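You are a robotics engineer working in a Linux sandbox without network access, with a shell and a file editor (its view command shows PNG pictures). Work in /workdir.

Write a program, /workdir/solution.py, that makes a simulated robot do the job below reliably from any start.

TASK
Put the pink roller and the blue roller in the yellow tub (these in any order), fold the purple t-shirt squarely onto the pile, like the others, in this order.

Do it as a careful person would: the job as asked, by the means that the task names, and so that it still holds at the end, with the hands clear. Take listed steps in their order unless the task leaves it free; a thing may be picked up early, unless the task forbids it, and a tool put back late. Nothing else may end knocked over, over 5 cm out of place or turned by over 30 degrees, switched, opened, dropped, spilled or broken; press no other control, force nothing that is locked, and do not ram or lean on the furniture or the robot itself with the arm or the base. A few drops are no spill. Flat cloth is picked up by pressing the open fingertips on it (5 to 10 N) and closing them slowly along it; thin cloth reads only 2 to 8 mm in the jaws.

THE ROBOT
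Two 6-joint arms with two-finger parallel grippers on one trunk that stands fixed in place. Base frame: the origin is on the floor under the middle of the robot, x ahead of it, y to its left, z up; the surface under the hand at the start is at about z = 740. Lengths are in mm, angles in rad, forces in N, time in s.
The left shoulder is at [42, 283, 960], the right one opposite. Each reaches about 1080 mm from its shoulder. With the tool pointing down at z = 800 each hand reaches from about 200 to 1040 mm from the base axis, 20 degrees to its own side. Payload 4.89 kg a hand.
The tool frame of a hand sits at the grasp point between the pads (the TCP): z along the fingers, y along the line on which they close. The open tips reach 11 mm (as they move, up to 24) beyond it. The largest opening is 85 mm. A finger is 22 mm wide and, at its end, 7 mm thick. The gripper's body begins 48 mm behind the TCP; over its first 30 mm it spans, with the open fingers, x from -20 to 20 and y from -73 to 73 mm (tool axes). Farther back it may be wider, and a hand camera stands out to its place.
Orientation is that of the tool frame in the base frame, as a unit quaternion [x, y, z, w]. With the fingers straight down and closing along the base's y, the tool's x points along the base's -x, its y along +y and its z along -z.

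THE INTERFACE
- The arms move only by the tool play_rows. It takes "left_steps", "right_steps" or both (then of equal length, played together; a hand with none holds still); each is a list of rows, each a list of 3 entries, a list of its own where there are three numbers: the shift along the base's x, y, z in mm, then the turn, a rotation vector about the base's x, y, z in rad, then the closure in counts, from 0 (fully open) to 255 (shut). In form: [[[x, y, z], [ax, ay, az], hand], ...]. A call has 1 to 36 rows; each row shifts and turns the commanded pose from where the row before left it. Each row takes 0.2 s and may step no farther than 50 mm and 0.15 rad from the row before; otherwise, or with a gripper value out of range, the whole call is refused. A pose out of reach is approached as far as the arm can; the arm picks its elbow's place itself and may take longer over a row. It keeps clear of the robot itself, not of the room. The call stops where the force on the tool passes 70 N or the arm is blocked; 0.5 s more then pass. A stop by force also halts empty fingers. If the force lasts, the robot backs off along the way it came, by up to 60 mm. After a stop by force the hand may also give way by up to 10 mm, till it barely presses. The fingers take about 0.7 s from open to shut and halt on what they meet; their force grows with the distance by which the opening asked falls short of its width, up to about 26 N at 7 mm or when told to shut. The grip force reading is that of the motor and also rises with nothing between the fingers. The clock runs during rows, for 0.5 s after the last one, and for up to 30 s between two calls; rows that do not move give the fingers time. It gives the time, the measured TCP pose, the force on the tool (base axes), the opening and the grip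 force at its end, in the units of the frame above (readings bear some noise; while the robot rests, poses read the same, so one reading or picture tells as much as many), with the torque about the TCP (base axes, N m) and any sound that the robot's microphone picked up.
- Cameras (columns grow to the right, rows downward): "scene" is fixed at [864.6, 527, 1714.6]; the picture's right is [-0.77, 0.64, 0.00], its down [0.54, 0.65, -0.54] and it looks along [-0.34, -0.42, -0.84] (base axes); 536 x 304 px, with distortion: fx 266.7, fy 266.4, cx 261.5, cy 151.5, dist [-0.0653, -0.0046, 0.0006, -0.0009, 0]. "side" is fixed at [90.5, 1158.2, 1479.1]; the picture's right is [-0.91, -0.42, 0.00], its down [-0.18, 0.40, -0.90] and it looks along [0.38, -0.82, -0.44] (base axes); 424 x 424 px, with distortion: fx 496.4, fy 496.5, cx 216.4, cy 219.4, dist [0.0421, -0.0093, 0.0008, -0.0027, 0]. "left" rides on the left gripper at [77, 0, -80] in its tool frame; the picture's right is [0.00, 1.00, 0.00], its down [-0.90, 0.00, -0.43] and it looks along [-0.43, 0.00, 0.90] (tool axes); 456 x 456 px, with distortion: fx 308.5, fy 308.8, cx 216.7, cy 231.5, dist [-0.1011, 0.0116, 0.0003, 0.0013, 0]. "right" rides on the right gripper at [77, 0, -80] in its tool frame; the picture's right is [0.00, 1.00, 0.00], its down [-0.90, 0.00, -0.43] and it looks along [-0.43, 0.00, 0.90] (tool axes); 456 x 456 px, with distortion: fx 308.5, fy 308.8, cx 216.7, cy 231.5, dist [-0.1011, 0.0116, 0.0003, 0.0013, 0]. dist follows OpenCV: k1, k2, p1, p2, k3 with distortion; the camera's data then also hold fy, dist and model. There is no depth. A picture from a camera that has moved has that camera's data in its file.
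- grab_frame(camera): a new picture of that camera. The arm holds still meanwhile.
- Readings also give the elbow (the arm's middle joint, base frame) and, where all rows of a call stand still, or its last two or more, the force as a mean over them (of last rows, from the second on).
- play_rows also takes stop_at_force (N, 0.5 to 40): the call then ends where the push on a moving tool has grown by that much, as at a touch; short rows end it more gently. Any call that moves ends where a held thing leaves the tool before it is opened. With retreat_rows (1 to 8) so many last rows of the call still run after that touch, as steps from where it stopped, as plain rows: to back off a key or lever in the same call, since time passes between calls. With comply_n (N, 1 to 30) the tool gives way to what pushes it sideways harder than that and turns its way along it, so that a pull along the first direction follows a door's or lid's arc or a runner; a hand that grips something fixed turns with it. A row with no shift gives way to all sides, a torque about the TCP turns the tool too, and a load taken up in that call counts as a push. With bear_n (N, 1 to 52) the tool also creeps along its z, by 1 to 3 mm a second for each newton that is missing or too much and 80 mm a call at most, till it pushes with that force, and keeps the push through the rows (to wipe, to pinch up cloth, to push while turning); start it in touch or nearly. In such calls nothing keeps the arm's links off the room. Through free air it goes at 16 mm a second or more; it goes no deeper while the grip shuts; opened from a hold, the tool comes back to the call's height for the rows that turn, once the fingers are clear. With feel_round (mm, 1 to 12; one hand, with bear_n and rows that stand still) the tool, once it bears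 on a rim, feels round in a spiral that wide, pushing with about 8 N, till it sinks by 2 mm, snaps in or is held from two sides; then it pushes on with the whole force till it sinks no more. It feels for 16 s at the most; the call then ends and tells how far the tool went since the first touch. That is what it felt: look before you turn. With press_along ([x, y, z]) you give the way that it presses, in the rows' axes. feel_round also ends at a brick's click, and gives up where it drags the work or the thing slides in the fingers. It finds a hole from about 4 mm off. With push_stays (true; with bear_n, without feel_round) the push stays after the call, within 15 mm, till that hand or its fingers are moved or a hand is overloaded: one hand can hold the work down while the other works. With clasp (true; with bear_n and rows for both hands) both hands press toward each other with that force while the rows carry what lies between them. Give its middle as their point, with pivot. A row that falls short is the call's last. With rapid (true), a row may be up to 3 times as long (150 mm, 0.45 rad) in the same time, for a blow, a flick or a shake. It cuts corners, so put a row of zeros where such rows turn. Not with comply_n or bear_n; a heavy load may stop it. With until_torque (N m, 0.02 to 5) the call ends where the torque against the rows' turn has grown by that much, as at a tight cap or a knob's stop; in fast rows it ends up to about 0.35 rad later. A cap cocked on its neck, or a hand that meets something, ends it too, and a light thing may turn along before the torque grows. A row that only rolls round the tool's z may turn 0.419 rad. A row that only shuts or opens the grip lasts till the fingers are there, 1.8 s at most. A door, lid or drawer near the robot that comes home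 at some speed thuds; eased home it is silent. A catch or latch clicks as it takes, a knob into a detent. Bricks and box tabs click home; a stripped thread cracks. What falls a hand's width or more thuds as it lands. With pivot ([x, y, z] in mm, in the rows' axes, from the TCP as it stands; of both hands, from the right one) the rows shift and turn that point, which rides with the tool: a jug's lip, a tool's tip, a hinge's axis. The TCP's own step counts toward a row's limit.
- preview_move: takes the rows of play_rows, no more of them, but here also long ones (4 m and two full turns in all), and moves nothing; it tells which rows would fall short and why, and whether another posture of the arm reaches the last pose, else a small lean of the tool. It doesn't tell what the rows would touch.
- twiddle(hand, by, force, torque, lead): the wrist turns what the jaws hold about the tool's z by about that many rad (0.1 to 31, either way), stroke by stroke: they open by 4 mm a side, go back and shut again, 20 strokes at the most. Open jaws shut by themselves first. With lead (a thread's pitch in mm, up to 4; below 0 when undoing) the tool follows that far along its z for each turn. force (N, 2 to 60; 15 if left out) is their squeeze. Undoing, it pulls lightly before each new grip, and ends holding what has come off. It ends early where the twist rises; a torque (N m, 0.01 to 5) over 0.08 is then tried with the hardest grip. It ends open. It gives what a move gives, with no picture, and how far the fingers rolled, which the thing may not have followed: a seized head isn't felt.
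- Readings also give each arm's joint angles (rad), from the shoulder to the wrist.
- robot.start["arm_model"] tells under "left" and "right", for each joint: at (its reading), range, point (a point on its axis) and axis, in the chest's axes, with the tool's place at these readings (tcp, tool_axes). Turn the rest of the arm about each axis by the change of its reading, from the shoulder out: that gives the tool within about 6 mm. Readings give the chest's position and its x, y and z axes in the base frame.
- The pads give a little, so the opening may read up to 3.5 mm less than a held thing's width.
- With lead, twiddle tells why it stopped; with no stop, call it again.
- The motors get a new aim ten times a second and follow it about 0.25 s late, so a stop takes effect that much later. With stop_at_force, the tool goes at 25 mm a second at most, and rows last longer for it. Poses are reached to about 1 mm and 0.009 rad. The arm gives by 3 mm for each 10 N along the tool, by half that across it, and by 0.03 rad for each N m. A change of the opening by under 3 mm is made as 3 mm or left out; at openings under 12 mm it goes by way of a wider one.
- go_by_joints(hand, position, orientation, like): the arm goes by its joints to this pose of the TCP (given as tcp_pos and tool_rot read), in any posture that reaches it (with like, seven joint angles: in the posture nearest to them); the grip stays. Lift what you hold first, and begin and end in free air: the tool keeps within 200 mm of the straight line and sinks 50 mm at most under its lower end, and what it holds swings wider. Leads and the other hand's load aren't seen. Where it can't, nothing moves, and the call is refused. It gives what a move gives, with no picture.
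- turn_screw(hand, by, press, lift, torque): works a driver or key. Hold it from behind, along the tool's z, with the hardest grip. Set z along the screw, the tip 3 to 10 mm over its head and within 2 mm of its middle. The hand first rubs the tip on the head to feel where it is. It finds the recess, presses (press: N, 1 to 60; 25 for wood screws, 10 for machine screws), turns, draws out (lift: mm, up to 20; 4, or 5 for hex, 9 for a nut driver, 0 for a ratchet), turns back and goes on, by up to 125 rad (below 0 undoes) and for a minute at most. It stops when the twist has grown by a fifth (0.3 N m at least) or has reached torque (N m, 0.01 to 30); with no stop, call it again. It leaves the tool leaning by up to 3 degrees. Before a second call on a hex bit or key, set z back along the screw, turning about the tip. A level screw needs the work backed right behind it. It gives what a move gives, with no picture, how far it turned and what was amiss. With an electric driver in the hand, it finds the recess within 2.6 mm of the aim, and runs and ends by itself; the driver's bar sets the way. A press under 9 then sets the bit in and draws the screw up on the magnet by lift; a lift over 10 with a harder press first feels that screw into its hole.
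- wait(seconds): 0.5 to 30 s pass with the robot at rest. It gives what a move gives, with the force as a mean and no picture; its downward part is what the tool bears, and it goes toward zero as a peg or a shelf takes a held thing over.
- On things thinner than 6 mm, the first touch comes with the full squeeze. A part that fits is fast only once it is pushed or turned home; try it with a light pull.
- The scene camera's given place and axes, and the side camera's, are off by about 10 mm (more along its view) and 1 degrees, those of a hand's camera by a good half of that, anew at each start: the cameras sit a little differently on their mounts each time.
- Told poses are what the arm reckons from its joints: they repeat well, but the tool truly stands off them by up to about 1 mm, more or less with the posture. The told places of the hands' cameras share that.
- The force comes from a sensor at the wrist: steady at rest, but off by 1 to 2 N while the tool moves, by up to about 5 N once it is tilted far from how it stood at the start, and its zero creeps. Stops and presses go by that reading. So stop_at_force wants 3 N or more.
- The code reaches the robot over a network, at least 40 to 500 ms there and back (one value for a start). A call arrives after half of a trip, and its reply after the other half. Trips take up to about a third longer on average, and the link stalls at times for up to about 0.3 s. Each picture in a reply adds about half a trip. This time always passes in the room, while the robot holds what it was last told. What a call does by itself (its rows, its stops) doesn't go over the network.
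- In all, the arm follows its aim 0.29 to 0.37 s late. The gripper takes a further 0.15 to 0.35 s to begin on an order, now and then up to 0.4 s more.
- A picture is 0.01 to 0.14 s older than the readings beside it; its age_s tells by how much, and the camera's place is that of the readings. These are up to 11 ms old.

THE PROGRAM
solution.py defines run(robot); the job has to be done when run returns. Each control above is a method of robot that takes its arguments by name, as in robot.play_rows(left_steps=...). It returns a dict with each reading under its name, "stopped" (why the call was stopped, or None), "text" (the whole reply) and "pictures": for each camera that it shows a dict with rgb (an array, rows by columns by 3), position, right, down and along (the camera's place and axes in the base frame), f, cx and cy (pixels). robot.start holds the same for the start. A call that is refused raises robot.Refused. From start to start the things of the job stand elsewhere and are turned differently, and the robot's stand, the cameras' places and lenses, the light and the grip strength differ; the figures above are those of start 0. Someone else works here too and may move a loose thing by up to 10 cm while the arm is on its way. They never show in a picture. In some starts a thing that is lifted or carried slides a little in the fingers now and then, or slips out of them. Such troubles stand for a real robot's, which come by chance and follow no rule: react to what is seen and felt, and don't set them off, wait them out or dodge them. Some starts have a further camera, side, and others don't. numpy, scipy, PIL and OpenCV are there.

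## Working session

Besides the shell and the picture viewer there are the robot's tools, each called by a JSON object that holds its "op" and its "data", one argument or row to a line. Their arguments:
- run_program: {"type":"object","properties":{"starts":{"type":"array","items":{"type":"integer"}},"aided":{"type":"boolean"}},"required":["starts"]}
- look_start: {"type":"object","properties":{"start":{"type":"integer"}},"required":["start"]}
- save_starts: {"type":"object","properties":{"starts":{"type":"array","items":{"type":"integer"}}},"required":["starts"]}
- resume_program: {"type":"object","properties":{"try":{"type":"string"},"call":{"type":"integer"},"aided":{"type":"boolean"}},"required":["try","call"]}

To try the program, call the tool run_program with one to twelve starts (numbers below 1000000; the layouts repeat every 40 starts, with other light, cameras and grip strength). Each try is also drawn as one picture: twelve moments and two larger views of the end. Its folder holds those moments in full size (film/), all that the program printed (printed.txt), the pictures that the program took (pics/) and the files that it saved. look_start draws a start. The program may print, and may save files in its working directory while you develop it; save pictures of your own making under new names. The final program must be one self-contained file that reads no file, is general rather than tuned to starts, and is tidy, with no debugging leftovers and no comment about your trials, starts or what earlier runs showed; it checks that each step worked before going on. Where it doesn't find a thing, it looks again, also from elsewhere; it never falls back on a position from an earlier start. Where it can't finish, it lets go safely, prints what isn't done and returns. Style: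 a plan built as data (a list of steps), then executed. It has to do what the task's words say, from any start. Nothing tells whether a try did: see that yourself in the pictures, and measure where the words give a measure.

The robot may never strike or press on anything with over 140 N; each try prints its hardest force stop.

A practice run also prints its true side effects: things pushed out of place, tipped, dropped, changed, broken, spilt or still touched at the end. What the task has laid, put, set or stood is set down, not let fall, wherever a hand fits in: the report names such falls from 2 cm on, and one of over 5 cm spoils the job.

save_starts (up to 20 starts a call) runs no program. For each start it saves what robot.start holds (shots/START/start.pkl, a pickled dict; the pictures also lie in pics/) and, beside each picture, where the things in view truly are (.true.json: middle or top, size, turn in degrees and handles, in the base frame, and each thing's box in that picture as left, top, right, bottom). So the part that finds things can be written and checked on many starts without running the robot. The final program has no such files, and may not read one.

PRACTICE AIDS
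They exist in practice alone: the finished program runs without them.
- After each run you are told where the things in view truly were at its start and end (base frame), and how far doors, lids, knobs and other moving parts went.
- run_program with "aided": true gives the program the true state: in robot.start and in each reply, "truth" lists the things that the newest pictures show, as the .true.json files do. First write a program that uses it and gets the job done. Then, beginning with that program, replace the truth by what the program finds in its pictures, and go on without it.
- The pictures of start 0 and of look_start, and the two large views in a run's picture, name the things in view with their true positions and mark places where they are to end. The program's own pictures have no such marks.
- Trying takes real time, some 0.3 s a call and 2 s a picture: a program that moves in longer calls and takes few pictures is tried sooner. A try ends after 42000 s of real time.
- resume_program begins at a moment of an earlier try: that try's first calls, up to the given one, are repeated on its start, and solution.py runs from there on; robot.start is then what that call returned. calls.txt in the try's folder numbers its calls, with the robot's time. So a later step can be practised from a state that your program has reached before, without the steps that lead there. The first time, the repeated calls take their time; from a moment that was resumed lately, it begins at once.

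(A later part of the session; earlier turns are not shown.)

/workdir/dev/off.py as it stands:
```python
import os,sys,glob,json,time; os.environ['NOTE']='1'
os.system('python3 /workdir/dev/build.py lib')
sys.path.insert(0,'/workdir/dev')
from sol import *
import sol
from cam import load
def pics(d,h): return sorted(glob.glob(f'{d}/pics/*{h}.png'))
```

```bash
cd /workdir && cat src/p4.py
```

```text
# ---------------------------------------------------------------- folding

HALF_WIDTH = 107        # of a folded shirt
FOLDED_LENGTH = 232


def release_pose(hand, xy, height, yaw, way, tilt):
    """The pose at the end of a fold: the fingers point back along it, as far as reach allows."""
    for share in (1, 0.5, 0):
        p = leaned(hand, pose(xy, height, yaw, -share * tilt * way), most=0.9)
        if in_reach(hand, p):
            break
    return p


def arc(starts, ends, rise, rows):
    """Legs that carry the hands over in half an ellipse."""
    legs = []
    for done in np.arange(1, rows + 1) / rows:
        along = np.repeat([(1 - np.cos(np.pi * done)) / 2, done], 3)
        legs.append(each(lambda h: leaned(h, shifted(starts[h] + (ends[h] - starts[h]) * along,
                                                     dz=rise * np.sin(np.pi * done))), ends))
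    return legs


def stroke_off(rig, hands, way, tilt, sweep):
    """Let go at the end of a fold and stroke the pinched end flat."""
    def on(distance, height):
        return each(lambda h: leaned(h, shifted(rig.aim[h], *(distance * way), height)), hands)

    lift = 12.5 * np.sin(tilt)
    check_hold(rig, hands)
    rig.go({**on(0, lift), "jaws": each(lambda h: 25, hands)}, on(sweep, lift + 5), on(sweep + 10, 70))


def fold_in(job, side, edge, inset, slack, height, rise, tilt):
    """Pinch the shirt at a point of its side edge and turn that over the fold line."""
    rig, frame = job.rig, job.frame
    start = place(frame, (side * (edge[0] - inset), edge[1]))
    end = place(frame, (side * (2 * HALF_WIDTH - edge[0] + slack), edge[1]))
    way = unit(end - start)
    hand = "left" if side > 0 else "right"
    far = np.linalg.norm(end - shoulder(hand)) > 985
    camera_over = -2.4 * SIDE[hand] if far else None
    pinch(job, {hand: pinch_pose(hand, start, way, camera_over)})
    ends = {hand: release_pose(hand, end, height, rig.aim[hand][3], way, tilt)}
    note("fold", hand, edge, start, ends[hand])
    rig.go(*arc(rig.aim, ends, rise, 8 if rise > 50 else 6))
    stroke_off(rig, [hand], way, tilt, 30)


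def check_lie(job, cloth):
    """The middle of the shirt has to lie as it did when it was spread out."""
    down = on_shirt(job.frame, cloth.points)[:, 1]
    share = covered(cloth, job.frame, HALF_WIDTH - 25, 45, job.length - 25)
    note("check", share, down.min(), down.max() - job.length)
    if share < 0.96 or down.min() < -30 or down.max() > job.length + 35:
        raise Spoilt("the shirt has been pulled askew")


def fold_side(job, side):
    """Fold one side over the back: the sleeve, the hem's corner, then whatever still sticks out."""
    for _ in range(6):
        cloth = look_at_shirt(job)
        check_lie(job, cloth)
        uv = on_shirt(job.frame, cloth.points[cloth.depth[cloth.mask] > CELL]) * [side, 1] + [CELL, 0]
        upper, hem = uv[uv[:, 1] < 215], uv[abs(uv[:, 1] - job.length + 24) < 8]
        widest = uv[np.argmax(uv[:, 0])]
        note("side", side, upper[:, 0].max(), hem[:, 0].max(), widest)
        if upper[:, 0].max() > HALF_WIDTH + 50:
            tip = upper[upper[:, 0] > upper[:, 0].max() - 24]
            fold_in(job, side, (upper[:, 0].max(), min(tip[:, 1].mean(), 150)), 24, 36, 18, 75, 0.6)
        elif hem[:, 0].max() > HALF_WIDTH + 22:
            fold_in(job, side, (hem[:, 0].max(), job.length - 24), 11, 22, 11, 28, 0.45)
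        elif widest[0] > HALF_WIDTH + 20:
            fold_in(job, side, widest, 11, 12, 16, 28, 0.45)
        else:
            return
    raise Spoilt("the side does not stay folded")


def hem_ahead(job, frame, expected):
    """How far down the frame the hem lies, as the hands see it while they hold the collar end."""
    seen = []
    for hand in HANDS:
        picture = job.rig.look(hand)
        for blob in picture.blobs(PURPLE, least=3000)[:1]:
            uv = on_shirt(frame, picture.places(picture.outline(blob), 6))
            seen += [v for u, v in uv if abs(u) < HALF_WIDTH - 20 and abs(v - expected) < 45]
    note("hem", expected, len(seen), np.median(seen) if seen else None)
    return float(np.median(seen)) if len(seen) > 40 else expected


def fold_in_half(job):
    """Turn the collar end over onto the hem, having drawn the shirt nearer if it lies far off."""
    rig = job.rig
    cloth = look_at_shirt(job)
    check_lie(job, cloth)
    strip = bounding_box(cloth.points)
    note("strip", strip)
    if strip.half[1] > HALF_WIDTH + 22 or strip.half[0] < SHIRT_LENGTH / 2 - 20:
        raise Spoilt("the shirt is not folded to a strip")
    down = job.frame.down
    uv = on_shirt(job.frame, cloth.points)
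    middle = np.mean(np.percentile(uv[:, 0], [3, 97]))
    frame = Frame(place(job.frame, (middle, 0)), down)
    hem = float(np.percentile(uv[abs(uv[:, 0] - middle) < HALF_WIDTH - 20, 1], 99.5))

    def both(v, height, lean=0.0):
        return each(lambda h: release_pose(h, place(frame, (82 * SIDE[h], v)), height, rig.aim[h][3], down, lean))

    pinch_pair(job, each(lambda h: place(frame, (82 * SIDE[h], 40))), down, 50)
    draw = place(frame, (0, hem))[0] - max(job.edge + 238, 740)
    if draw > 60:
        hem -= draw
        rig.go({**both(20, 45), "step": 30}, {**both(hem - 383, 130), "step": 30},
               {**both(hem - 270, 135), "step": 35}, both(hem - 150, 112, 0.1))
    else:
        rig.go(*arc(rig.aim, both(hem - 34, 20, 0.2), 110, 12)[:7], both(hem - 150, 112, 0.1))
    check_hold(rig, HANDS)
    hem = hem_ahead(job, frame, hem)
    rig.go(*[both(hem - back, height, 0.2) for back, height in ((105, 92), (72, 68), (47, 44), (34, 20))])
    stroke_off(rig, HANDS, down, 0.2, 45)
    folded_box(look_at_shirt(job, height=12))


def folded_box(cloth):
    """The box of the folded shirt, if it is square and of the right size."""
    box = squared(bounding_box(cloth.points))
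    fill = cloth.area / (4 * box.half.prod())
    note("package", box, fill)
    if abs(2 * box.half[0] - FOLDED_LENGTH - 6) > 24 or abs(box.half[1] - HALF_WIDTH - 2) > 11 or fill < 0.85:
        raise Spoilt("the shirt is not folded squarely")
    return box


# ---------------------------------------------------------------- the pile

SIDE_SLANT = 0.065      # a folded shirt's sides are not quite parallel


def laying_poses(pile, length):
    """The hands' poses above the pile, where the shirt's end touches it, and where it lies."""
    def both(ahead, height):
        return each(lambda h: leaned(h, pose(pile.centre + turned((ahead, 82 * SIDE[h]), pile.yaw), PILE_HEIGHT + height,
                                             pile.yaw - QUARTER * SIDE[h], 0.6 * heading(pile.yaw)), most=0.6))

    far, near = length / 2 - 6, 29 - length / 2
    return both(far, length + 15), both(far, length - 25), both((far + near) / 2, length / 2 - 4), both(near, 16)


def push_pose(hand, xy, height, yaw, lean):
    """A pose for pushing the pile's side at xy with both open fingertips side by side."""
    xy = (np.clip(885, xy[0] - 20, xy[0] + 4), xy[1])
    outward, most = (np.array([1.0, 0]), 0.15) if hand == "right" else (np.array([0, -1.0]), 0.5)
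    return with_tips(leaned(hand, pose(xy, height, yaw, (0, lean)), outward, most), 85)


def fetch_pile(job):
    """Slide the pile toward the middle until both hands can lay the shirt on it."""
    rig = job.rig

    def reached(slide):
        pile = job.pile._replace(centre=job.pile.centre + [0, slide])
        return pile.centre[1] > shoulder("right")[1] + 10 and all(
            in_reach(hand, p[hand], 806) and off_wall(p["right"], job.wall)
            for p in laying_poses(pile, FOLDED_LENGTH + 8) for hand in HANDS)

    def behind(slide, height):
        for tilt in np.arange(0, 0.66, 0.05):
            xy = job.pile.centre + [0, slide - job.pile.half[1] - 15 - 36 * tilt]
            p = push_pose("right", xy, height, QUARTER - SIDE_SLANT, -tilt)
            if off_wall(p, job.wall):
                break
        return {"right": p}

    for _ in range(3):
        job.find_pile()
        slide = next((s for s in range(0, 700, 10) if reached(s)), None)
        note("slide", slide)
        if slide == 0:
            return
        if slide is None:
            raise Setback("the pile cannot be reached with both hands")
        slide += 15
        rig.go(behind(70, 160), behind(-10, 50))
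        rig.go(behind(-10, 3), stop_at_force=10)
        rig.go(*[{**behind(s, 3), "step": 27} for s in np.linspace(0, slide, 2 + slide // 50)], behind(slide - 15, 60))
        job.pile = job.pile._replace(centre=job.pile.centre + [0, slide])
    raise Setback("the pile does not come within reach")


def return_pile(job, loaded=True):
    """Slide the pile back to where it stood; the left hand begins if the right cannot get behind it."""
    rig, home = job.rig, job.pile_home

    def behind(hand, centre, height):
        xy = centre + [0, home.half[1] + 12]
        poses = [push_pose(hand, xy, height, QUARTER * SIDE[hand] + SIDE_SLANT, lean) for lean in (-0.2, -0.1)]
        return poses[0] if in_reach(hand, poses[0]) or hand == "left" else poses[1]

    for _ in range(5):
        job.find_pile(loaded)
        centre = job.pile.centre
        if centre[1] - home.centre[1] < 20:
            break
        start = centre + [0, 28]
        hand = "right" if in_reach("right", behind("right", start, 50), 804) else "left"
        goal = home.centre if hand == "right" else centre - [0, 88]
        rig.go({hand: leaned(hand, behind(hand, start, 130)), OTHER[hand]: job.rest(OTHER[hand]), "jaws": {hand: 85}},
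               {hand: behind(hand, start, 50)})
        rig.go({hand: behind(hand, start, 3)}, stop_at_force=10)
        rig.attempt(*[{hand: behind(hand, spot, 3), "step": 25} for spot in np.linspace(centre, goal, 5)])
        rig.go({hand: leaned(hand, shifted(rig.aim[hand], dy=15))}, {hand: leaned(hand, shifted(rig.aim[hand], dy=25, dz=90))})
        job.pile = job.pile._replace(centre=goal)
    if np.linalg.norm(job.pile.centre - home.centre) > 40:
        raise Setback("the pile is not back in its place")


def on_pile(job):
    """The map of the folded shirt if it lies on the pile, else None."""
    picture = job.look_down("right", job.pile.centre + [0, 20])
    points = picture.places(picture.mask(PURPLE), PILE_HEIGHT + 12)
    if (outside(job.pile, points) < 0).sum() < 3000:
        return None
    return cloth_in(job, [picture], PILE_HEIGHT + 12)


def lay_on_pile(job):
    """Lift the folded shirt by its fold and lay it on the pile, again if it is off the pile's edges."""
    rig = job.rig
    pile = job.pile._replace(centre=job.pile.centre + [3, 2])
    correction = np.zeros(2)
    cloth = on_pile(job) or look_at_shirt(job, height=12)
    for _ in range(3):
        box = folded_box(cloth)
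        frame = Frame(box.centre, heading(box.yaw))
        uv = on_shirt(frame, cloth.points)
        points = each(lambda h: place(frame, (80 * SIDE[h], uv[abs(uv[:, 0] - 80 * SIDE[h]) < 10, 1].min() + 15)))
        pinch_pair(job, points, frame.down, 50)
        length = 2 * box.half[0]
        above, touch, midway, down = laying_poses(pile._replace(centre=pile.centre + correction), length)
        lifts = [each(lambda h: leaned(h, rig.aim[h] + [ahead, 0, up, 0, lean, 0]))
                 for ahead, up, lean in ((20, 55, 0), (80, 170, 0.15), (110, above[HANDS[0]][2] - rig.aim["left"][2], 0.3))]
        rig.go(*lifts, {**above, "step": 30}, {**above, "rows": 2})
        check_hold(rig, HANDS)
        rig.go({**touch, "step": 20}, {**midway, "step": 28}, {**down, "step": 28})
        check_hold(rig, HANDS)
        rig.go({**each(lambda h: shifted(down[h], dz=8)), "jaws": each(lambda h: 30)},
               each(lambda h: shifted(down[h], dx=-40, dz=18)), each(lambda h: leaned(h, shifted(down[h], dx=-50, dz=100))))
        cloth = on_pile(job)
        if cloth is None:
            raise Spoilt("the shirt is not on the pile")
        box = folded_box(cloth)
        off = np.abs(turned(corners(box) - corners(pile._replace(half=box.half)), -pile.yaw)).max()
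        note("on pile", box.centre - pile.centre, box.yaw - pile.yaw, off)
        if off < 14:
            return
        correction -= np.clip(0.6 * (box.centre - pile.centre), -12, 12)
    if off > 22:
        raise Setback("the shirt does not lie squarely on the pile")


def check_all(job):
    """See that the rollers are still in the tub, and take the hands clear."""
    for colour in (PINK, BLUE):
        put_roller(job, colour)
    job.rig.go(each(job.rest))


# ---------------------------------------------------------------- the plan

Step = namedtuple("Step", "name action arguments if_spoilt")
TAKE_OUT, SPREAD_OUT = "take the t-shirt out", "spread the t-shirt out"
PLAN = [
    Step("look the table over", survey, (), None),
    Step("put the pink roller in the tub", put_roller, (PINK,), None),
    Step("put the blue roller in the tub", put_roller, (BLUE,), None),
    Step(TAKE_OUT, take_out, (), TAKE_OUT),
    Step(SPREAD_OUT, spread_out, (), TAKE_OUT),
    Step("fold its right side in", fold_side, (-1,), SPREAD_OUT),
    Step("fold its left side in", fold_side, (1,), SPREAD_OUT),
    Step("fold it in half", fold_in_half, (), SPREAD_OUT),
    Step("slide the pile within reach of both hands", fetch_pile, (), None),
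    Step("lay the t-shirt on the pile", lay_on_pile, (), TAKE_OUT),
    Step("slide the pile back", return_pile, (), None),
    Step("check the rollers and take the hands clear", check_all, (), None),
]
TRIES_A_STEP = 4
TIME_LIMIT = 1800       # s of the robot's time


def execute(job, plan):
    """Work through the plan; gives the steps that are left undone."""
    at = tries = 0
    while at < len(plan) and job.rig.reading["t"] < TIME_LIMIT:
        step = plan[at]
        note("STEP", step.name)
        try:
            step.action(job, *step.arguments)
            at, tries = at + 1, 0
        except (Setback, job.rig.robot.Refused) as trouble:
            print(f"{step.name}: {trouble}")
            note("SETBACK", step.name, trouble)
            let_go(job)
            tries += 1
            if isinstance(trouble, Spoilt) or tries == TRIES_A_STEP:
                if step.if_spoilt is None:
                    break
                at, tries = [s.name for s in plan].index(step.if_spoilt), 0
    return plan[at:]


def run(robot):
    job = Job(robot)
    undone = execute(job, PLAN)
    if undone:
        let_go(job)
        print("Not done: " + "; ".join(step.name for step in undone))
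```

```bash
cd /workdir && cat src/p2.py && cat src/dev_head.py && cat dev/x2.py && cat dev/lg.sh && cat dev/film.py
```

```text
# ---------------------------------------------------------------- the room

Box = namedtuple("Box", "centre yaw half")      # half[0] lies along heading(yaw)
TUB_LEVELS = ((50, 0), (25, 2), (2, 5))         # (height, inset) of a thing's outline
PILE_LEVELS = ((34, 3), (22, 0), (8, 0))
LOADED_LEVELS = ((55, 3), (45, 0), (8, 0))
PILE_HEIGHT = 41
ROLLER_RADIUS = 16.5
BASKET_RIM = 60


def outside(box, points, rounding=12):
    """How far points lie outside a box; below 0 inside."""
    over = abs(turned(points - box.centre, -box.yaw)) - box.half + rounding
    return np.linalg.norm(np.maximum(over, 0), axis=-1) + np.minimum(over.max(-1), 0) - rounding


def bounding_box(points):
    """The smallest box round the points, with its long side first."""
    centre, size, degrees = cv2.minAreaRect(points.astype(np.float32))
    yaw = np.radians(degrees) + (QUARTER if size[0] < size[1] else 0)
    return Box(np.array(centre), nearest_turn(yaw), np.array([max(size), min(size)]) / 2)


def squared(box):
    """The same box, told by the side that is nearest to the x axis."""
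    yaw = nearest_turn(box.yaw, 0, QUARTER)
    return Box(box.centre, yaw, box.half[::-1] if abs(np.sin(yaw - box.yaw)) > 0.5 else box.half)


def corners(box):
    return box.centre + turned(box.half * [[1, 1], [1, -1], [-1, -1], [-1, 1]], box.yaw)


def fit_box(picture, blob, levels, half=None):
    """The upright box whose outline in the picture is the blob's, and how far it misses."""
    edge = picture.outline(blob)
    if edge.sum() < 60:
        return None, np.inf
    rims = [(picture.places(edge, height), inset) for height, inset in levels]
    guess = bounding_box(picture.places(blob, levels[0][0]))

    def box_of(x):
        return Box(x[:2], x[2] / 100, x[3:] if half is None else half)

    def misses(x):
        return np.min([outside(box_of(x), rim) + inset for rim, inset in rims], axis=0)

    fits = [optimize.least_squares(misses, np.r_[guess.centre, 100 * yaw, guess.half if half is None else []],
                                   loss="soft_l1", f_scale=2.0, max_nfev=40)
            for yaw in ([guess.yaw] if half is None else [guess.yaw, guess.yaw + QUARTER])]
    best = min(fits, key=lambda fit: fit.cost)
    return box_of(best.x), float(np.mean(abs(best.fun)))


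def area(points):
    return cv2.contourArea(cv2.convexHull(points.astype(np.float32)))


def find_blob(pictures, colours, height, least, most, near=None, avoid=None):
    """The picture and blob that show a thing of these colours and this area best."""
    found = []
    for picture in pictures:
        for blob in picture.blobs(*colours):
            points = picture.places(blob, height)
            if least < area(points) < most and (avoid is None or outside(avoid, points.mean(0)) > 15):
                away = 0 if near is None else np.linalg.norm(points.mean(0) - near)
                found.append((area(points) / most - away / 100, picture, blob))
    return max(found, key=lambda f: f[0])[1:] if found else (None, None)


def table_top(pictures):
    return np.vstack([p.places(blob, 0) for p in pictures for blob in p.blobs(WOOD, least=3000)])


def table_edge(pictures):
    """The x of the table's edge in front of the robot."""
    wood = table_top(pictures)
    strips = [wood[abs(wood[:, 1] - y) < 15, 0] for y in range(-240, 241, 30)]
    return float(np.median([strip.min() for strip in strips if len(strip)]))


def table_end(pictures, x):
    """The y up to which the table is seen to go on to the right."""
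    wood = table_top(pictures)
    strips = [wood[abs(wood[:, 0] - x - ahead) < 15, 1] for ahead in range(-270, 91, 30)]
    return float(np.median([strip.min() for strip in strips if len(strip)]))


class Job:
    """What is known about the table and the things on it."""

    def __init__(self, robot):
        self.rig = Rig(robot)
        self.edge = None            # x of the table's near edge
        self.wall = None            # y of its right end
        self.middle = 0.0           # y of its free part
        self.tub = self.pile = self.pile_home = self.basket = None
        self.rollers = {}           # colour: where it was last seen
        self.frame = None           # how the shirt lies once it is spread out
        self.length = None

    def rest(self, hand):
        """A pose that is out of the other arm's way."""
        return pose((self.edge / 2 + 330, max(self.middle + 430 * SIDE[hand], self.wall + 200)), 330)

    def look_down(self, hand, xy, height=400):
        """A picture from above; the other hand, if it is empty, goes out of the way."""
        rig = self.rig
        goals = {h: view_of(h, xy, height) if h == hand else self.rest(h) for h in HANDS if h == hand or not rig.holds(h)}
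        rig.go(each(lambda h: raised(h, rig.aim[h], 110), goals), {**goals, "jaws": {hand: 85}})
        return rig.look(hand)

    def search(self, what, colours, height, least, most, near, avoid=None, hand="right"):
        """Find a thing with a hand's camera, looking round if it is not where it was."""
        spots = [near] + [(self.edge + ahead, y * SIDE[hand]) for y in (400, 100) for ahead in (150, 400)]
        for spot in spots:
            for _ in range(3):
                picture = self.look_down(hand, (spot[0], max(spot[1], self.wall + 215)))
                picture, blob = find_blob([picture], colours, height, least, most, spot, avoid)
                if picture is None:
                    break
                there = picture.places(blob, height).mean(0)
                if np.linalg.norm(there - spot) < 60:
                    return picture, blob
                spot = there
        raise Setback(f"the {what} is not to be seen")

    def find_tub(self):
        picture, blob = self.search("tub", [YELLOW], 45, 6000, 40000, self.tub.centre)
        self.tub = fit_box(picture, blob, TUB_LEVELS)[0] or self.tub
        note("tub", self.tub)
        return picture

    def find_heap(self, near):
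        """Where the crumpled shirt is thickest; the basket is noted if it lies in that."""
        picture, blob = self.search("shirt", [PURPLE], 45, 6000, 250000, near, hand="left")
        depth = ndimage.distance_transform_edt(blob)
        thick = picture.places(depth > 0.8 * depth.max(), 45)
        heap = thick[np.argmin(np.linalg.norm(thick - thick.mean(0), axis=1))]
        for patch in picture.blobs(PURPLE, PALE, least=3000):
            if (patch & blob).any() and patch.sum() > 1.4 * blob.sum() and outside(self.basket, heap) < 110:
                rim = picture.places(patch, BASKET_RIM)
                self.basket = squared(bounding_box(rim[np.linalg.norm(rim - heap, axis=1) < 230]))
        note("basket", self.basket, "heap", heap)
        return heap

    def find_pile(self, loaded=False):
        colours = [PINK, GREEN] + [PURPLE] * loaded
        picture, blob = self.search("pile", colours, 30, 25000, 90000, self.pile.centre)
        self.pile = squared(fit_box(picture, blob, LOADED_LEVELS if loaded else PILE_LEVELS)[0] or self.pile)
        note("pile", self.pile)
        return picture


def survey(job):
    """Look the table over from several sides, calibrate the cameras and find the things."""
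    rig = job.rig
    pictures = each(lambda hand: [])

    def take(make):
        rig.go({**each(make), "jaws": each(lambda hand: 85)})
        for hand in HANDS:
            pictures[hand].append(rig.look(hand))

    take(lambda hand: camera_pose((430, 290 * SIDE[hand] - 40), 510))
    edge = table_edge(pictures["left"] + pictures["right"])
    take(lambda hand: camera_pose((min(edge + 330, 740), 335 * SIDE[hand] - 35), 490, -0.1))
    take(lambda hand: pose((edge + 250, 230 * SIDE[hand]), 316, QUARTER * SIDE[hand]))
    take(lambda hand: pose((edge + 200, 330 * SIDE[hand]), 236))
    take(lambda hand: pose((edge + 250, 330 * SIDE[hand]), 336, -1.2 * SIDE[hand], (-0.15, 0.2 * SIDE[hand])))
    take(lambda hand: view_of(hand, (edge + 90, 200 * SIDE[hand] - 40), 430))
    for hand in HANDS:
        rig.eyes[hand].calibrate(pictures[hand])
    locate(job, pictures)


def locate(job, pictures):
    """Set down where the table's edge, the tub, the pile, the rollers and the basket are."""
    job.edge = table_edge([pictures[hand][-1] for hand in HANDS])

    def roughly(colours, height, least, most, avoid=None):
        picture, blob = find_blob(pictures["right"], colours, height, least, most, avoid=avoid)
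        points = np.array([(job.edge + 250, -400.0)]) if picture is None else picture.places(blob, height)
        return bounding_box(points)

    job.tub = roughly([YELLOW], 45, 4000, 40000)
    job.pile = roughly([PINK, GREEN], 30, 15000, 90000)
    job.wall = table_end(pictures["right"], job.pile.centre[0])
    job.wall = min(job.wall, table_end([job.find_pile()], job.pile.centre[0]))
    job.pile_home = job.pile
    for colour in (PINK, BLUE):
        job.rollers[colour] = roughly([colour], ROLLER_RADIUS, 900, 3200, job.pile).centre
    picture, blob = find_blob(pictures["left"], [PURPLE], 45, 8000, 200000)
    job.basket = bounding_box(np.array([(job.edge + 390, 350.0)]) if picture is None else picture.places(blob, 45))
    note("edge", job.edge, "wall", job.wall, "tub", job.tub, "rollers", job.rollers, "shirt", job.basket)


# ---------------------------------------------------------------- the rollers

def roller_in(picture, colour, near):
    """The roller of this colour as a box, or None."""
    picture, blob = find_blob([picture], [colour], ROLLER_RADIUS, 800, 3400, near)
    if picture is None:
        return None
    points = picture.places(blob, ROLLER_RADIUS)
    box = bounding_box(points)
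    return Box(points.mean(0), box.yaw, box.half) if box.half[1] > 9 else None


def in_tub(job, picture, colour):
    """Where this colour shows within the tub's rim, or None."""
    points = picture.places(picture.mask(colour), ROLLER_RADIUS + 4)
    points = points[outside(job.tub, points) < 0]
    return points.mean(0) if len(points) > 150 else None


def pick_roller(job, colour):
    rig = job.rig
    picture, blob = job.search("roller", [colour], ROLLER_RADIUS, 800, 3400, job.rollers[colour], job.pile)
    roller = roller_in(picture, colour, picture.places(blob, ROLLER_RADIUS).mean(0))
    for _ in range(4):
        if roller is None:
            raise Setback("the roller is no longer there")
        above = pose(roller.centre, 75, nearest_turn(roller.yaw, 0.3))
        rig.go({"right": above, "jaws": {"right": 52}})
        job.rollers[colour] = roller.centre
        roller = roller_in(rig.look("right"), colour, roller.centre)
        note("roller", roller)
        if roller and np.linalg.norm(roller.centre - above[:2]) < 15:
            break
    else:
        raise Setback("the roller does not lie still")
    yaw = nearest_turn(roller.yaw, above[3])
    rig.go({"right": pose(roller.centre, 42, yaw)})
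    rig.go({"right": pose(roller.centre, 4, yaw)}, stop_at_force=8)
    rig.go({"jaws": {"right": 0}})
    if abs(rig.opening("right") - 2 * ROLLER_RADIUS) > 6:
        raise Setback("the roller is not in the jaws")


def put_roller(job, colour):
    """Lay a roller in the tub, beside one that may lie there already."""
    rig = job.rig
    picture = job.find_tub()
    if in_tub(job, picture, colour) is not None:
        return
    there = in_tub(job, picture, PINK + BLUE - colour)
    end = 1 if there is None else -np.sign((there - job.tub.centre) @ heading(job.tub.yaw))
    pick_roller(job, colour)
    for _ in range(3):
        yaw = nearest_turn(job.tub.yaw + QUARTER)
        spot = job.tub.centre + end * heading(job.tub.yaw) * (job.tub.half[0] - 48)
        rig.go({"right": np.r_[rig.aim["right"][:2], TABLE_Z + 70, rig.aim["right"][3:]]},
               {"right": pose(job.tub.centre + 25 * heading(yaw), 85, yaw)})
        picture = rig.look("right")
        blob = next(iter(picture.blobs(YELLOW, least=1500)), None)
        box, miss = (None, np.inf) if blob is None else fit_box(picture, blob, TUB_LEVELS, job.tub.half)
        note("tub again", box, miss)
        if box is None:
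            raise Setback("the tub is no longer there")
        if np.linalg.norm(box.centre - job.tub.centre) < 10 or miss > 3:
            break
        job.tub = Box(box.centre, nearest_turn(box.yaw, job.tub.yaw), box.half)
    rig.go({"right": pose(spot, 70, yaw)}, {"right": pose(spot, 58, yaw)})
    rig.attempt({"right": pose(spot, 9, yaw)}, stop_at_force=6)
    if rig.aim["right"][2] > TABLE_Z + 24 and rig.opening("right") > 20:
        rig.attempt({"right": pose(job.tub.centre, 70, yaw)})
        rig.attempt({"right": pose(job.tub.centre, 9, yaw)}, stop_at_force=6)
    rig.go({"jaws": {"right": 43}}, {"right": shifted(rig.aim["right"], dz=90)})
    if in_tub(job, job.find_tub(), colour) is None:
        raise Setback("the roller is not in the tub")


import time as _time, builtins as _b, os as _os
np.set_printoptions(suppress=True,precision=1,linewidth=250)
def _f(x):
    if isinstance(x,(float,np.floating)): return '%.3g'%x if abs(x)<10 else '%.0f'%x
    if isinstance(x,np.ndarray): return '['+' '.join(_f(v) for v in x)+']'
    if isinstance(x,dict): return '{'+' '.join(f'{k}:{_f(v)}' for k,v in x.items())+'}'
    if isinstance(x,(tuple,list)): return '('+' '.join(_f(v) for v in x)+')'
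    return str(x)
def note(*a):
    s=' '.join(_f(x) for x in a)
    if _os.environ.get('NOTE'): _b.print(s); return
    with open('log.txt','a') as f: f.write(s+'\n')
class Spy:
    def __init__(s,r): s.r=r; s.start=r.start; s.Refused=r.Refused; s.n=0; s.t0=_time.time(); s.truth=None
    def __getattr__(s,name):
        def call(**kw):
            t=_time.time(); out=getattr(s.r,name)(**kw); s.n+=1
            if 'truth' in out: s.truth=out['truth']
            if name=='grab_frame':
                note(f'#{s.n} picture',kw['camera'])
                for t in (out.get('truth') or []):
                    if 'own_corners' in t: note('   TRUTH',t['name'][:6],t['own_corners'],'neck',t.get('neck'),'open',t.get('lies_open'))
            elif 't' in out:
                hs=[h for h in HANDS if h+'_steps' in kw]
                note(f"#{s.n} t={out['t']} rows={len(kw[hs[0]+'_steps']) if hs else 0} real={_time.time()-s.t0:.0f}",*[f"{h[0]}:{_f(np.round(out[h+'_tcp_pos']))} F{_f(np.array(out[h+'_ft_force']))} o={out[h+'_opening']}" for h in hs],{k:v for k,v in kw.items() if 'steps' not in k} or '',(out['stopped'] or '')[:70],*[l[:200] for l in out['text'].split('\n') if 'reach' in l])
            return out
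        return call
    def side(s):
        try: s.grab_frame(camera='side')
        except s.Refused: s.grab_frame(camera='scene')
TIME_LIMIT=500
def dump(job):
    import pickle; pickle.dump({k:v for k,v in job.__dict__.items() if k in('edge','middle','wall')}|{h:(job.rig.eyes[h].offset,job.rig.eyes[h].wood) for h in HANDS},open('job.pkl','wb'))
class Late(Exception): pass
def run(robot):
    import traceback
    robot=Spy(robot); job=Job(robot); look=job.rig.look
    def timed(h):
        if job.rig.reading['t']>TIME_LIMIT: raise Late()
        return look(h)
    job.rig.look=timed
    def wrap(st):
        def act(job,*a):
            note('JOB',robot.n,repr({k:[np.asarray(x).tolist() for x in v] if isinstance(v,tuple) else v for k,v in job.__dict__.items() if k not in('rig','rollers')}).replace('np.float64',''))
            if job.edge: dump(job)
            st.action(job,*a)
        return st._replace(action=act)
    try: note('UNDONE',[s.name for s in execute(job,[wrap(s) for s in PLAN])]); robot.side()
    except Exception: note('CRASH',traceback.format_exc())
    dump(job)
#!/bin/bash
# summary of a log from the shirt on
awk '/^#[0-9]+ t=/{t=$2; n=$1} /STEP take the t/{on=1} on&&!/^#|TRUTH|^JOB/{print n,t,$0} on&&/^#.*(stopped|reach)/&&!/changed by/{print}' $1/log.txt | cut -c1-${2:-170}
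# film.py run-dirs...: every look at the shirt, from above (robot at the top, its left to the right)
exec(open('/workdir/dev/states.py').read())
from multiprocessing import Pool
def one(s): return show(s,3.5)
S=[];last=None
for d in sys.argv[1:]:
    for s in states(d):
        if s['kind']=='look' and not (last is not None and last['dir']==d and np.abs(last['truth']-s['truth']).max()<3): S.append(s)
        last=s
tile(Pool(8).map(one,S),8)
```

```bash
cd /workdir && cat dev/states.py && ls runs | tail -20
```

```text
exec(open('/workdir/dev/off.py').read())
import pickle,re
def states(d):
    J=pickle.load(open(d+'/job.pkl','rb')); L=open(d+'/log.txt').read().split('\n'); out=[]
    eyes=each(lambda h:Eye())
    for h in HANDS: eyes[h].offset,eyes[h].wood=J[h][0],list(J[h][1])
    files=sorted(f for f in glob.glob(d+'/pics/*.png') if not os.path.basename(f).startswith('000')); k=0; truth=neck=None; t=n=0; step=''; looked=False
    for l in L:
        m=re.match(r'#(\d+) t=([\d.]+)',l)
        if m: n,t=int(m[1]),float(m[2]); looked=False
        m=re.match(r'#(\d+) picture (\w+)',l)
        if m: k+=1; n=int(m[1])
        if l.startswith('STEP'): step=l[5:]
        if 'TRUTH purple' in l:
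            truth=np.array(eval(re.sub(r'(?<=[\d)]) (?=[-\d(])',',',l[l.index('('):l.index('neck')])),float)
            neck=np.array(l[l.index('neck')+6:l.index(') open')].split(),float)
        base=dict(truth=truth,neck=neck,eyes=eyes,edge=J['edge'],dir=d,t=t,n=n,step=step)
        if l.startswith('LOOKED'):
            w=l.split(); out.append(dict(base,files=files[k-int(w[1]):k],middle=float(w[3]),kind='look')); looked=True
        if l.startswith('on pile'): out.append(dict(base,files=files[k-1:k],middle=J['middle'],kind='pile'))
    return out
def pictures(s): return [Picture(load(f[:-4]),s['eyes'][f[:-4].split('_')[-1]]) for f in s['files']]
def render(P,lo,hi,cell=2.,height=4):
    g=np.stack(np.meshgrid(np.arange(lo[0],hi[0],cell),np.arange(lo[1],hi[1],cell),indexing='ij'),-1); acc=0;W=1e-9
    for p in P:
        at=p.pixels(g,height).astype('f4'); ok=~ndimage.binary_dilation(ndimage.binary_opening(p.mask(UNKNOWN),iterations=3),iterations=8)
        w=cv2.remap(ok.astype('f4'),at[...,0],at[...,1],1)[...,None]/(1+((g-p.mounted()[0][:2])**2).sum(-1,keepdims=True)/250**2)**4
        r0,b0,l0=np.median(p.eye.wood,0); gain=200/np.exp(l0)*np.array([1,np.exp(r0-.12),np.exp(r0-b0-.34)])
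        acc=acc+w*cv2.remap(p.rgb,at[...,0],at[...,1],2)*gain; W=W+w
    return np.clip(acc/W,0,255).astype('u1')[...,::-1].copy()
def tile(ims,cols,out='/workdir/v/a.png'):
    while len(ims)%cols: ims.append(ims[0]*0)
    cv2.imwrite(out,np.vstack([np.hstack(ims[i:i+cols]) for i in range(0,len(ims),cols)]))
def show(s,cell=3.,half=(290,330),centre=None,height=4):
    c=np.array((s['edge']+half[0]-40,s['middle']) if centre is None else centre,float); lo=np.round(c-half)
    im=render(pictures(s),lo,lo+2*np.array(half),cell,height)
    if s['truth'] is not None:
        for i,p in enumerate([*s['truth'],s['neck']]):
            cv2.circle(im,tuple(int(v) for v in ((p[:2]-lo)/cell)[::-1]),2,[(0,0,255),(0,140,255),(0,255,0),(255,255,0),(255,255,255)][i],-1)
    cv2.putText(im,f"{s['dir'].split('start')[-1]} #{s['n']} t{s['t']:.0f}",(2,11),0,.4,(0,255,255),1); return im
019_start37
019_start4
020_start21
020_start36
020_start4
020_start44
020_start61
020_start76
021_start101
021_start106
021_start107
021_start114
021_start116
021_start117
021_start83
021_start84
021_start87
021_start91
021_start92
021_start95
```

```bash
cd /workdir && for s in 84 114 87; do echo == $s; dev/lg.sh runs/021_start$s 150 | grep -v "LOOKED\|check\|Traceback\|File\|^#.*  " | head -70; done
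```

```text
== 84
#51 t=77.0 STEP take the t-shirt out
#53 t=80.0 basket ([593 316] -0.0629 [136 126]) heap [580 341]
#53 t=80.0 middle -33 -140 -33
#59 t=99.0 corner left [532 -73] [-0.646 0.764]
#65 t=115.8 corner right [480 -207] [-0.206 0.979]
#71 t=127.8 width 492 True
#73 t=136.2 STEP spread the t-shirt out
#77 t=141.5 collar [382 -233] [-0.832 0.555] 3.49 area 78224
#77 t=141.5 corner right [482 -93] [-0.994 -0.109]
#86 t=163.1 corner left [340 131] [0.406 -0.914]
#92 t=176.6 width 524 True
#98 t=189.5 collar [376 183] [-0.671 -0.742] 0.615 area 100092
#98 t=189.5 lie ([376 183] [-0.293 -0.956]) 496 [-0.94 11 3.47 2.83 15 1.17] motif 0
#106 t=206.3 width 276 True
#112 t=220.2 collar [200 -26] [0.988 0.155] 1.36 area 153504
#112 t=220.2 lie ([200 -26] [0.999 -0.047]) 469 [0.295 0.336 1.19 1.34 0.125 1.03] motif 2588
#119 t=239.0 corner left [362 119] [0.364 -0.931]
#125 t=253.0 width 538 True
#131 t=266.5 collar [214 -199] [0.999 -0.0357] 3.38 area 90632
#131 t=266.5 corner left [484 39] [-0.984 -0.18]
#139 t=286.3 corner right [526 -127] [-0.458 0.889]
#145 t=300.3 width 503 True
#151 t=313.4 collar [302 -276] [-0.0535 0.999] 3.08 area 126196
#151 t=313.4 corner left [232 233] [0.586 -0.811]
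#160 t=334.5 corner right [464 -203] [-0.259 0.966]
#167 t=348.4 width 513 True
#173 t=361.5 collar [355 -235] [-0.886 0.463] 3.05 area 93936
#173 t=361.5 corner left [486 17] [-0.997 -0.0776]
#181 t=382.0 corner right [496 -213] [-0.704 0.71]
#187 t=396.1 width 544 True
#193 t=410.9 collar [462 71] [-0.96 -0.28] 4.05 area 105240
#193 t=410.9 corner left [502 83] [-0.953 -0.302]
#201 t=430.3 corner right [436 -219] [-0.23 0.973]
#207 t=442.9 width 517 True
#213 t=456.2 collar [435 -225] [-0.68 0.733] 0.636 area 110352
#213 t=456.2 lie ([435 -225] [-0.418 0.908]) 495 [-0.924 11 0.361 2.07 13 0.749] motif 0
#221 t=474.4 width 305 True
#227 t=490.3 collar [197 -24] [1 0.0204] 2.56 area 165948
#227 t=490.3 corner left [674 121] [-0.783 -0.622]
#236 t=511.5 <run_path>.Late
#236 t=511.5 
== 114
#53 t=92.9 STEP take the t-shirt out
#55 t=96.6 basket ([719 241] 0.0267 [135 125]) heap [704 264]
#55 t=96.6 middle -103 -243 -103
#61 t=116.6 corner left [600 -127] [-0.553 0.833]
#67 t=135.7 corner right [590 -231] [-0.494 0.87]
#73 t=153.0 width 550 True
#75 t=161.4 STEP spread the t-shirt out
#79 t=167.7 corner left [332 157] [0.102 -0.995]
#87 t=190.0 corner right [660 -287] [-0.827 0.562]
#93 t=205.7 width 553 True
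#99 t=220.1 collar [482 -249] [-0.887 0.461] 3.5 area 84876
#99 t=220.1 corner left [568 -43] [-0.987 -0.162]
#106 t=239.9 corner right [500 -279] [-0.0143 1]
#113 t=256.9 width 554 True
#119 t=271.4 collar [568 -240] [-0.699 0.716] 1.6 area 127932
#119 t=271.4 lie ([568 -240] [-0.507 0.862]) 487 [-0.557 11 3.46 1.6 11 0.535] motif 0
#127 t=289.2 width 303 True
#133 t=304.5 collar [291 -92] [0.999 -0.0491] 0.349 area 162856
#133 t=304.5 lie ([291 -92] [1 0.00844]) 474 [0.0447 0.0661 0.422 0.384 0 0.678] motif 2788
#141 t=326.4 corner left [466 -19] [0.275 -0.961]
#148 t=343.9 width 505 True
#154 t=358.0 collar [304 25] [0.998 0.0624] 3.84 area 96092
#154 t=358.0 corner left [584 -41] [-0.987 -0.16]
#162 t=379.1 corner right [568 -271] [-0.244 0.97]
#168 t=393.1 width 512 True
#174 t=407.5 collar [562 -81] [-0.999 0.0333] 2.58 area 101992
#174 t=407.5 corner left [578 21] [-0.929 -0.369]
#182 t=429.0 corner right [604 -253] [-0.536 0.844]
#188 t=443.8 width 502 True
#194 t=458.1 collar [530 -219] [-0.981 -0.196] 3.97 area 103672
#194 t=458.1 corner left [594 23] [-0.931 -0.364]
#202 t=480.5 corner right [566 -279] [-0.01 1]
#208 t=495.3 width 504 True
#211 t=506.1 <run_path>.Late
#211 t=506.1 
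== 87
#51 t=76.4 STEP take the t-shirt out
#53 t=79.5 basket ([905 413] 0.0254 [135 125]) heap [884 435]
#53 t=79.5 middle 0 -5.72 69
#59 t=98.6 corner left [801 -58] [-0.556 0.831]
#65 t=116.8 corner right [815 -68] [-0.557 0.831]
#71 t=131.7 width 471 True
#73 t=139.6 STEP spread the t-shirt out
#77 t=144.7 collar [639 -158] [-0.8 0.6] 3.42 area 97492
#77 t=144.7 corner left [811 50] [-0.994 -0.106]
#86 t=166.8 corner right [849 -102] [-0.732 0.681]
#92 t=181.3 width 520 True
#98 t=194.0 collar [618 -225] [-0.572 0.82] 1.86 area 85232
#98 t=194.0 corner left [769 58] [-0.968 -0.253]
#105 t=213.4 corner right [865 -136] [-0.71 0.704]
#111 t=227.6 width 531 True
#117 t=240.2 collar [720 66] [-0.972 -0.234] 3.31 area 76396
#117 t=240.2 corner left [757 80] [-0.982 -0.187]
#124 t=259.5 corner right [715 -162] [0.198 0.98]
#130 t=272.3 width 504 True
#136 t=285.0 collar [767 33] [-0.947 -0.321] 2.16 area 100044
#136 t=285.0 corner left [797 2] [-0.945 -0.327]
#144 t=304.5 corner right [753 -204] [-0.218 0.976]
#150 t=317.7 width 559 True
#156 t=330.3 collar [779 169] [-0.781 -0.625] 0.75 area 124508
#156 t=330.3 lie ([779 169] [-0.561 -0.828]) 481 [-0.27 9.9 6.11 1.97 12 0.632] motif 0
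#164 t=346.2 width 302 True
#170 t=359.9 collar [468 -5] [1 0.0169] 1.27 area 159020
#170 t=359.9 lie ([468 -5] [0.995 -0.102]) 472 [0.116 0.212 0.93 0.79 0 1.26] motif 2748
#178 t=380.5 corner right [711 -150] [0.114 0.993]
#184 t=393.7 width 484 True
#190 t=407.2 collar [590 229] [-0.304 -0.953] 2.96 area 93404
#190 t=407.2 corner left [781 18] [-0.969 0.248]
#199 t=429.5 corner right [697 -184] [-0.0116 1]
#205 t=443.0 width 541 True
#211 t=455.5 collar [776 161] [-0.789 -0.614] 1.06 area 127624
#211 t=455.5 lie ([776 161] [-0.621 -0.784]) 406 [3.15 3.9 8.14 1.58 6.92 0.381] motif 0
#219 t=471.6 width 307 True
#225 t=485.4 collar [502 115] [0.93 -0.368] 1.83 area 160572
#225 t=485.4 lie ([502 115] [0.956 -0.292]) 476 [-0.0345 0.854 2.98 0.538 2.71 1.46] motif 2696
#233 t=506.7 <run_path>.Late
#233 t=506.7 
```

```bash
cd /workdir && python3 dev/film.py runs/021_start84 runs/021_start114 runs/021_start87
```

```text
(no output)
```

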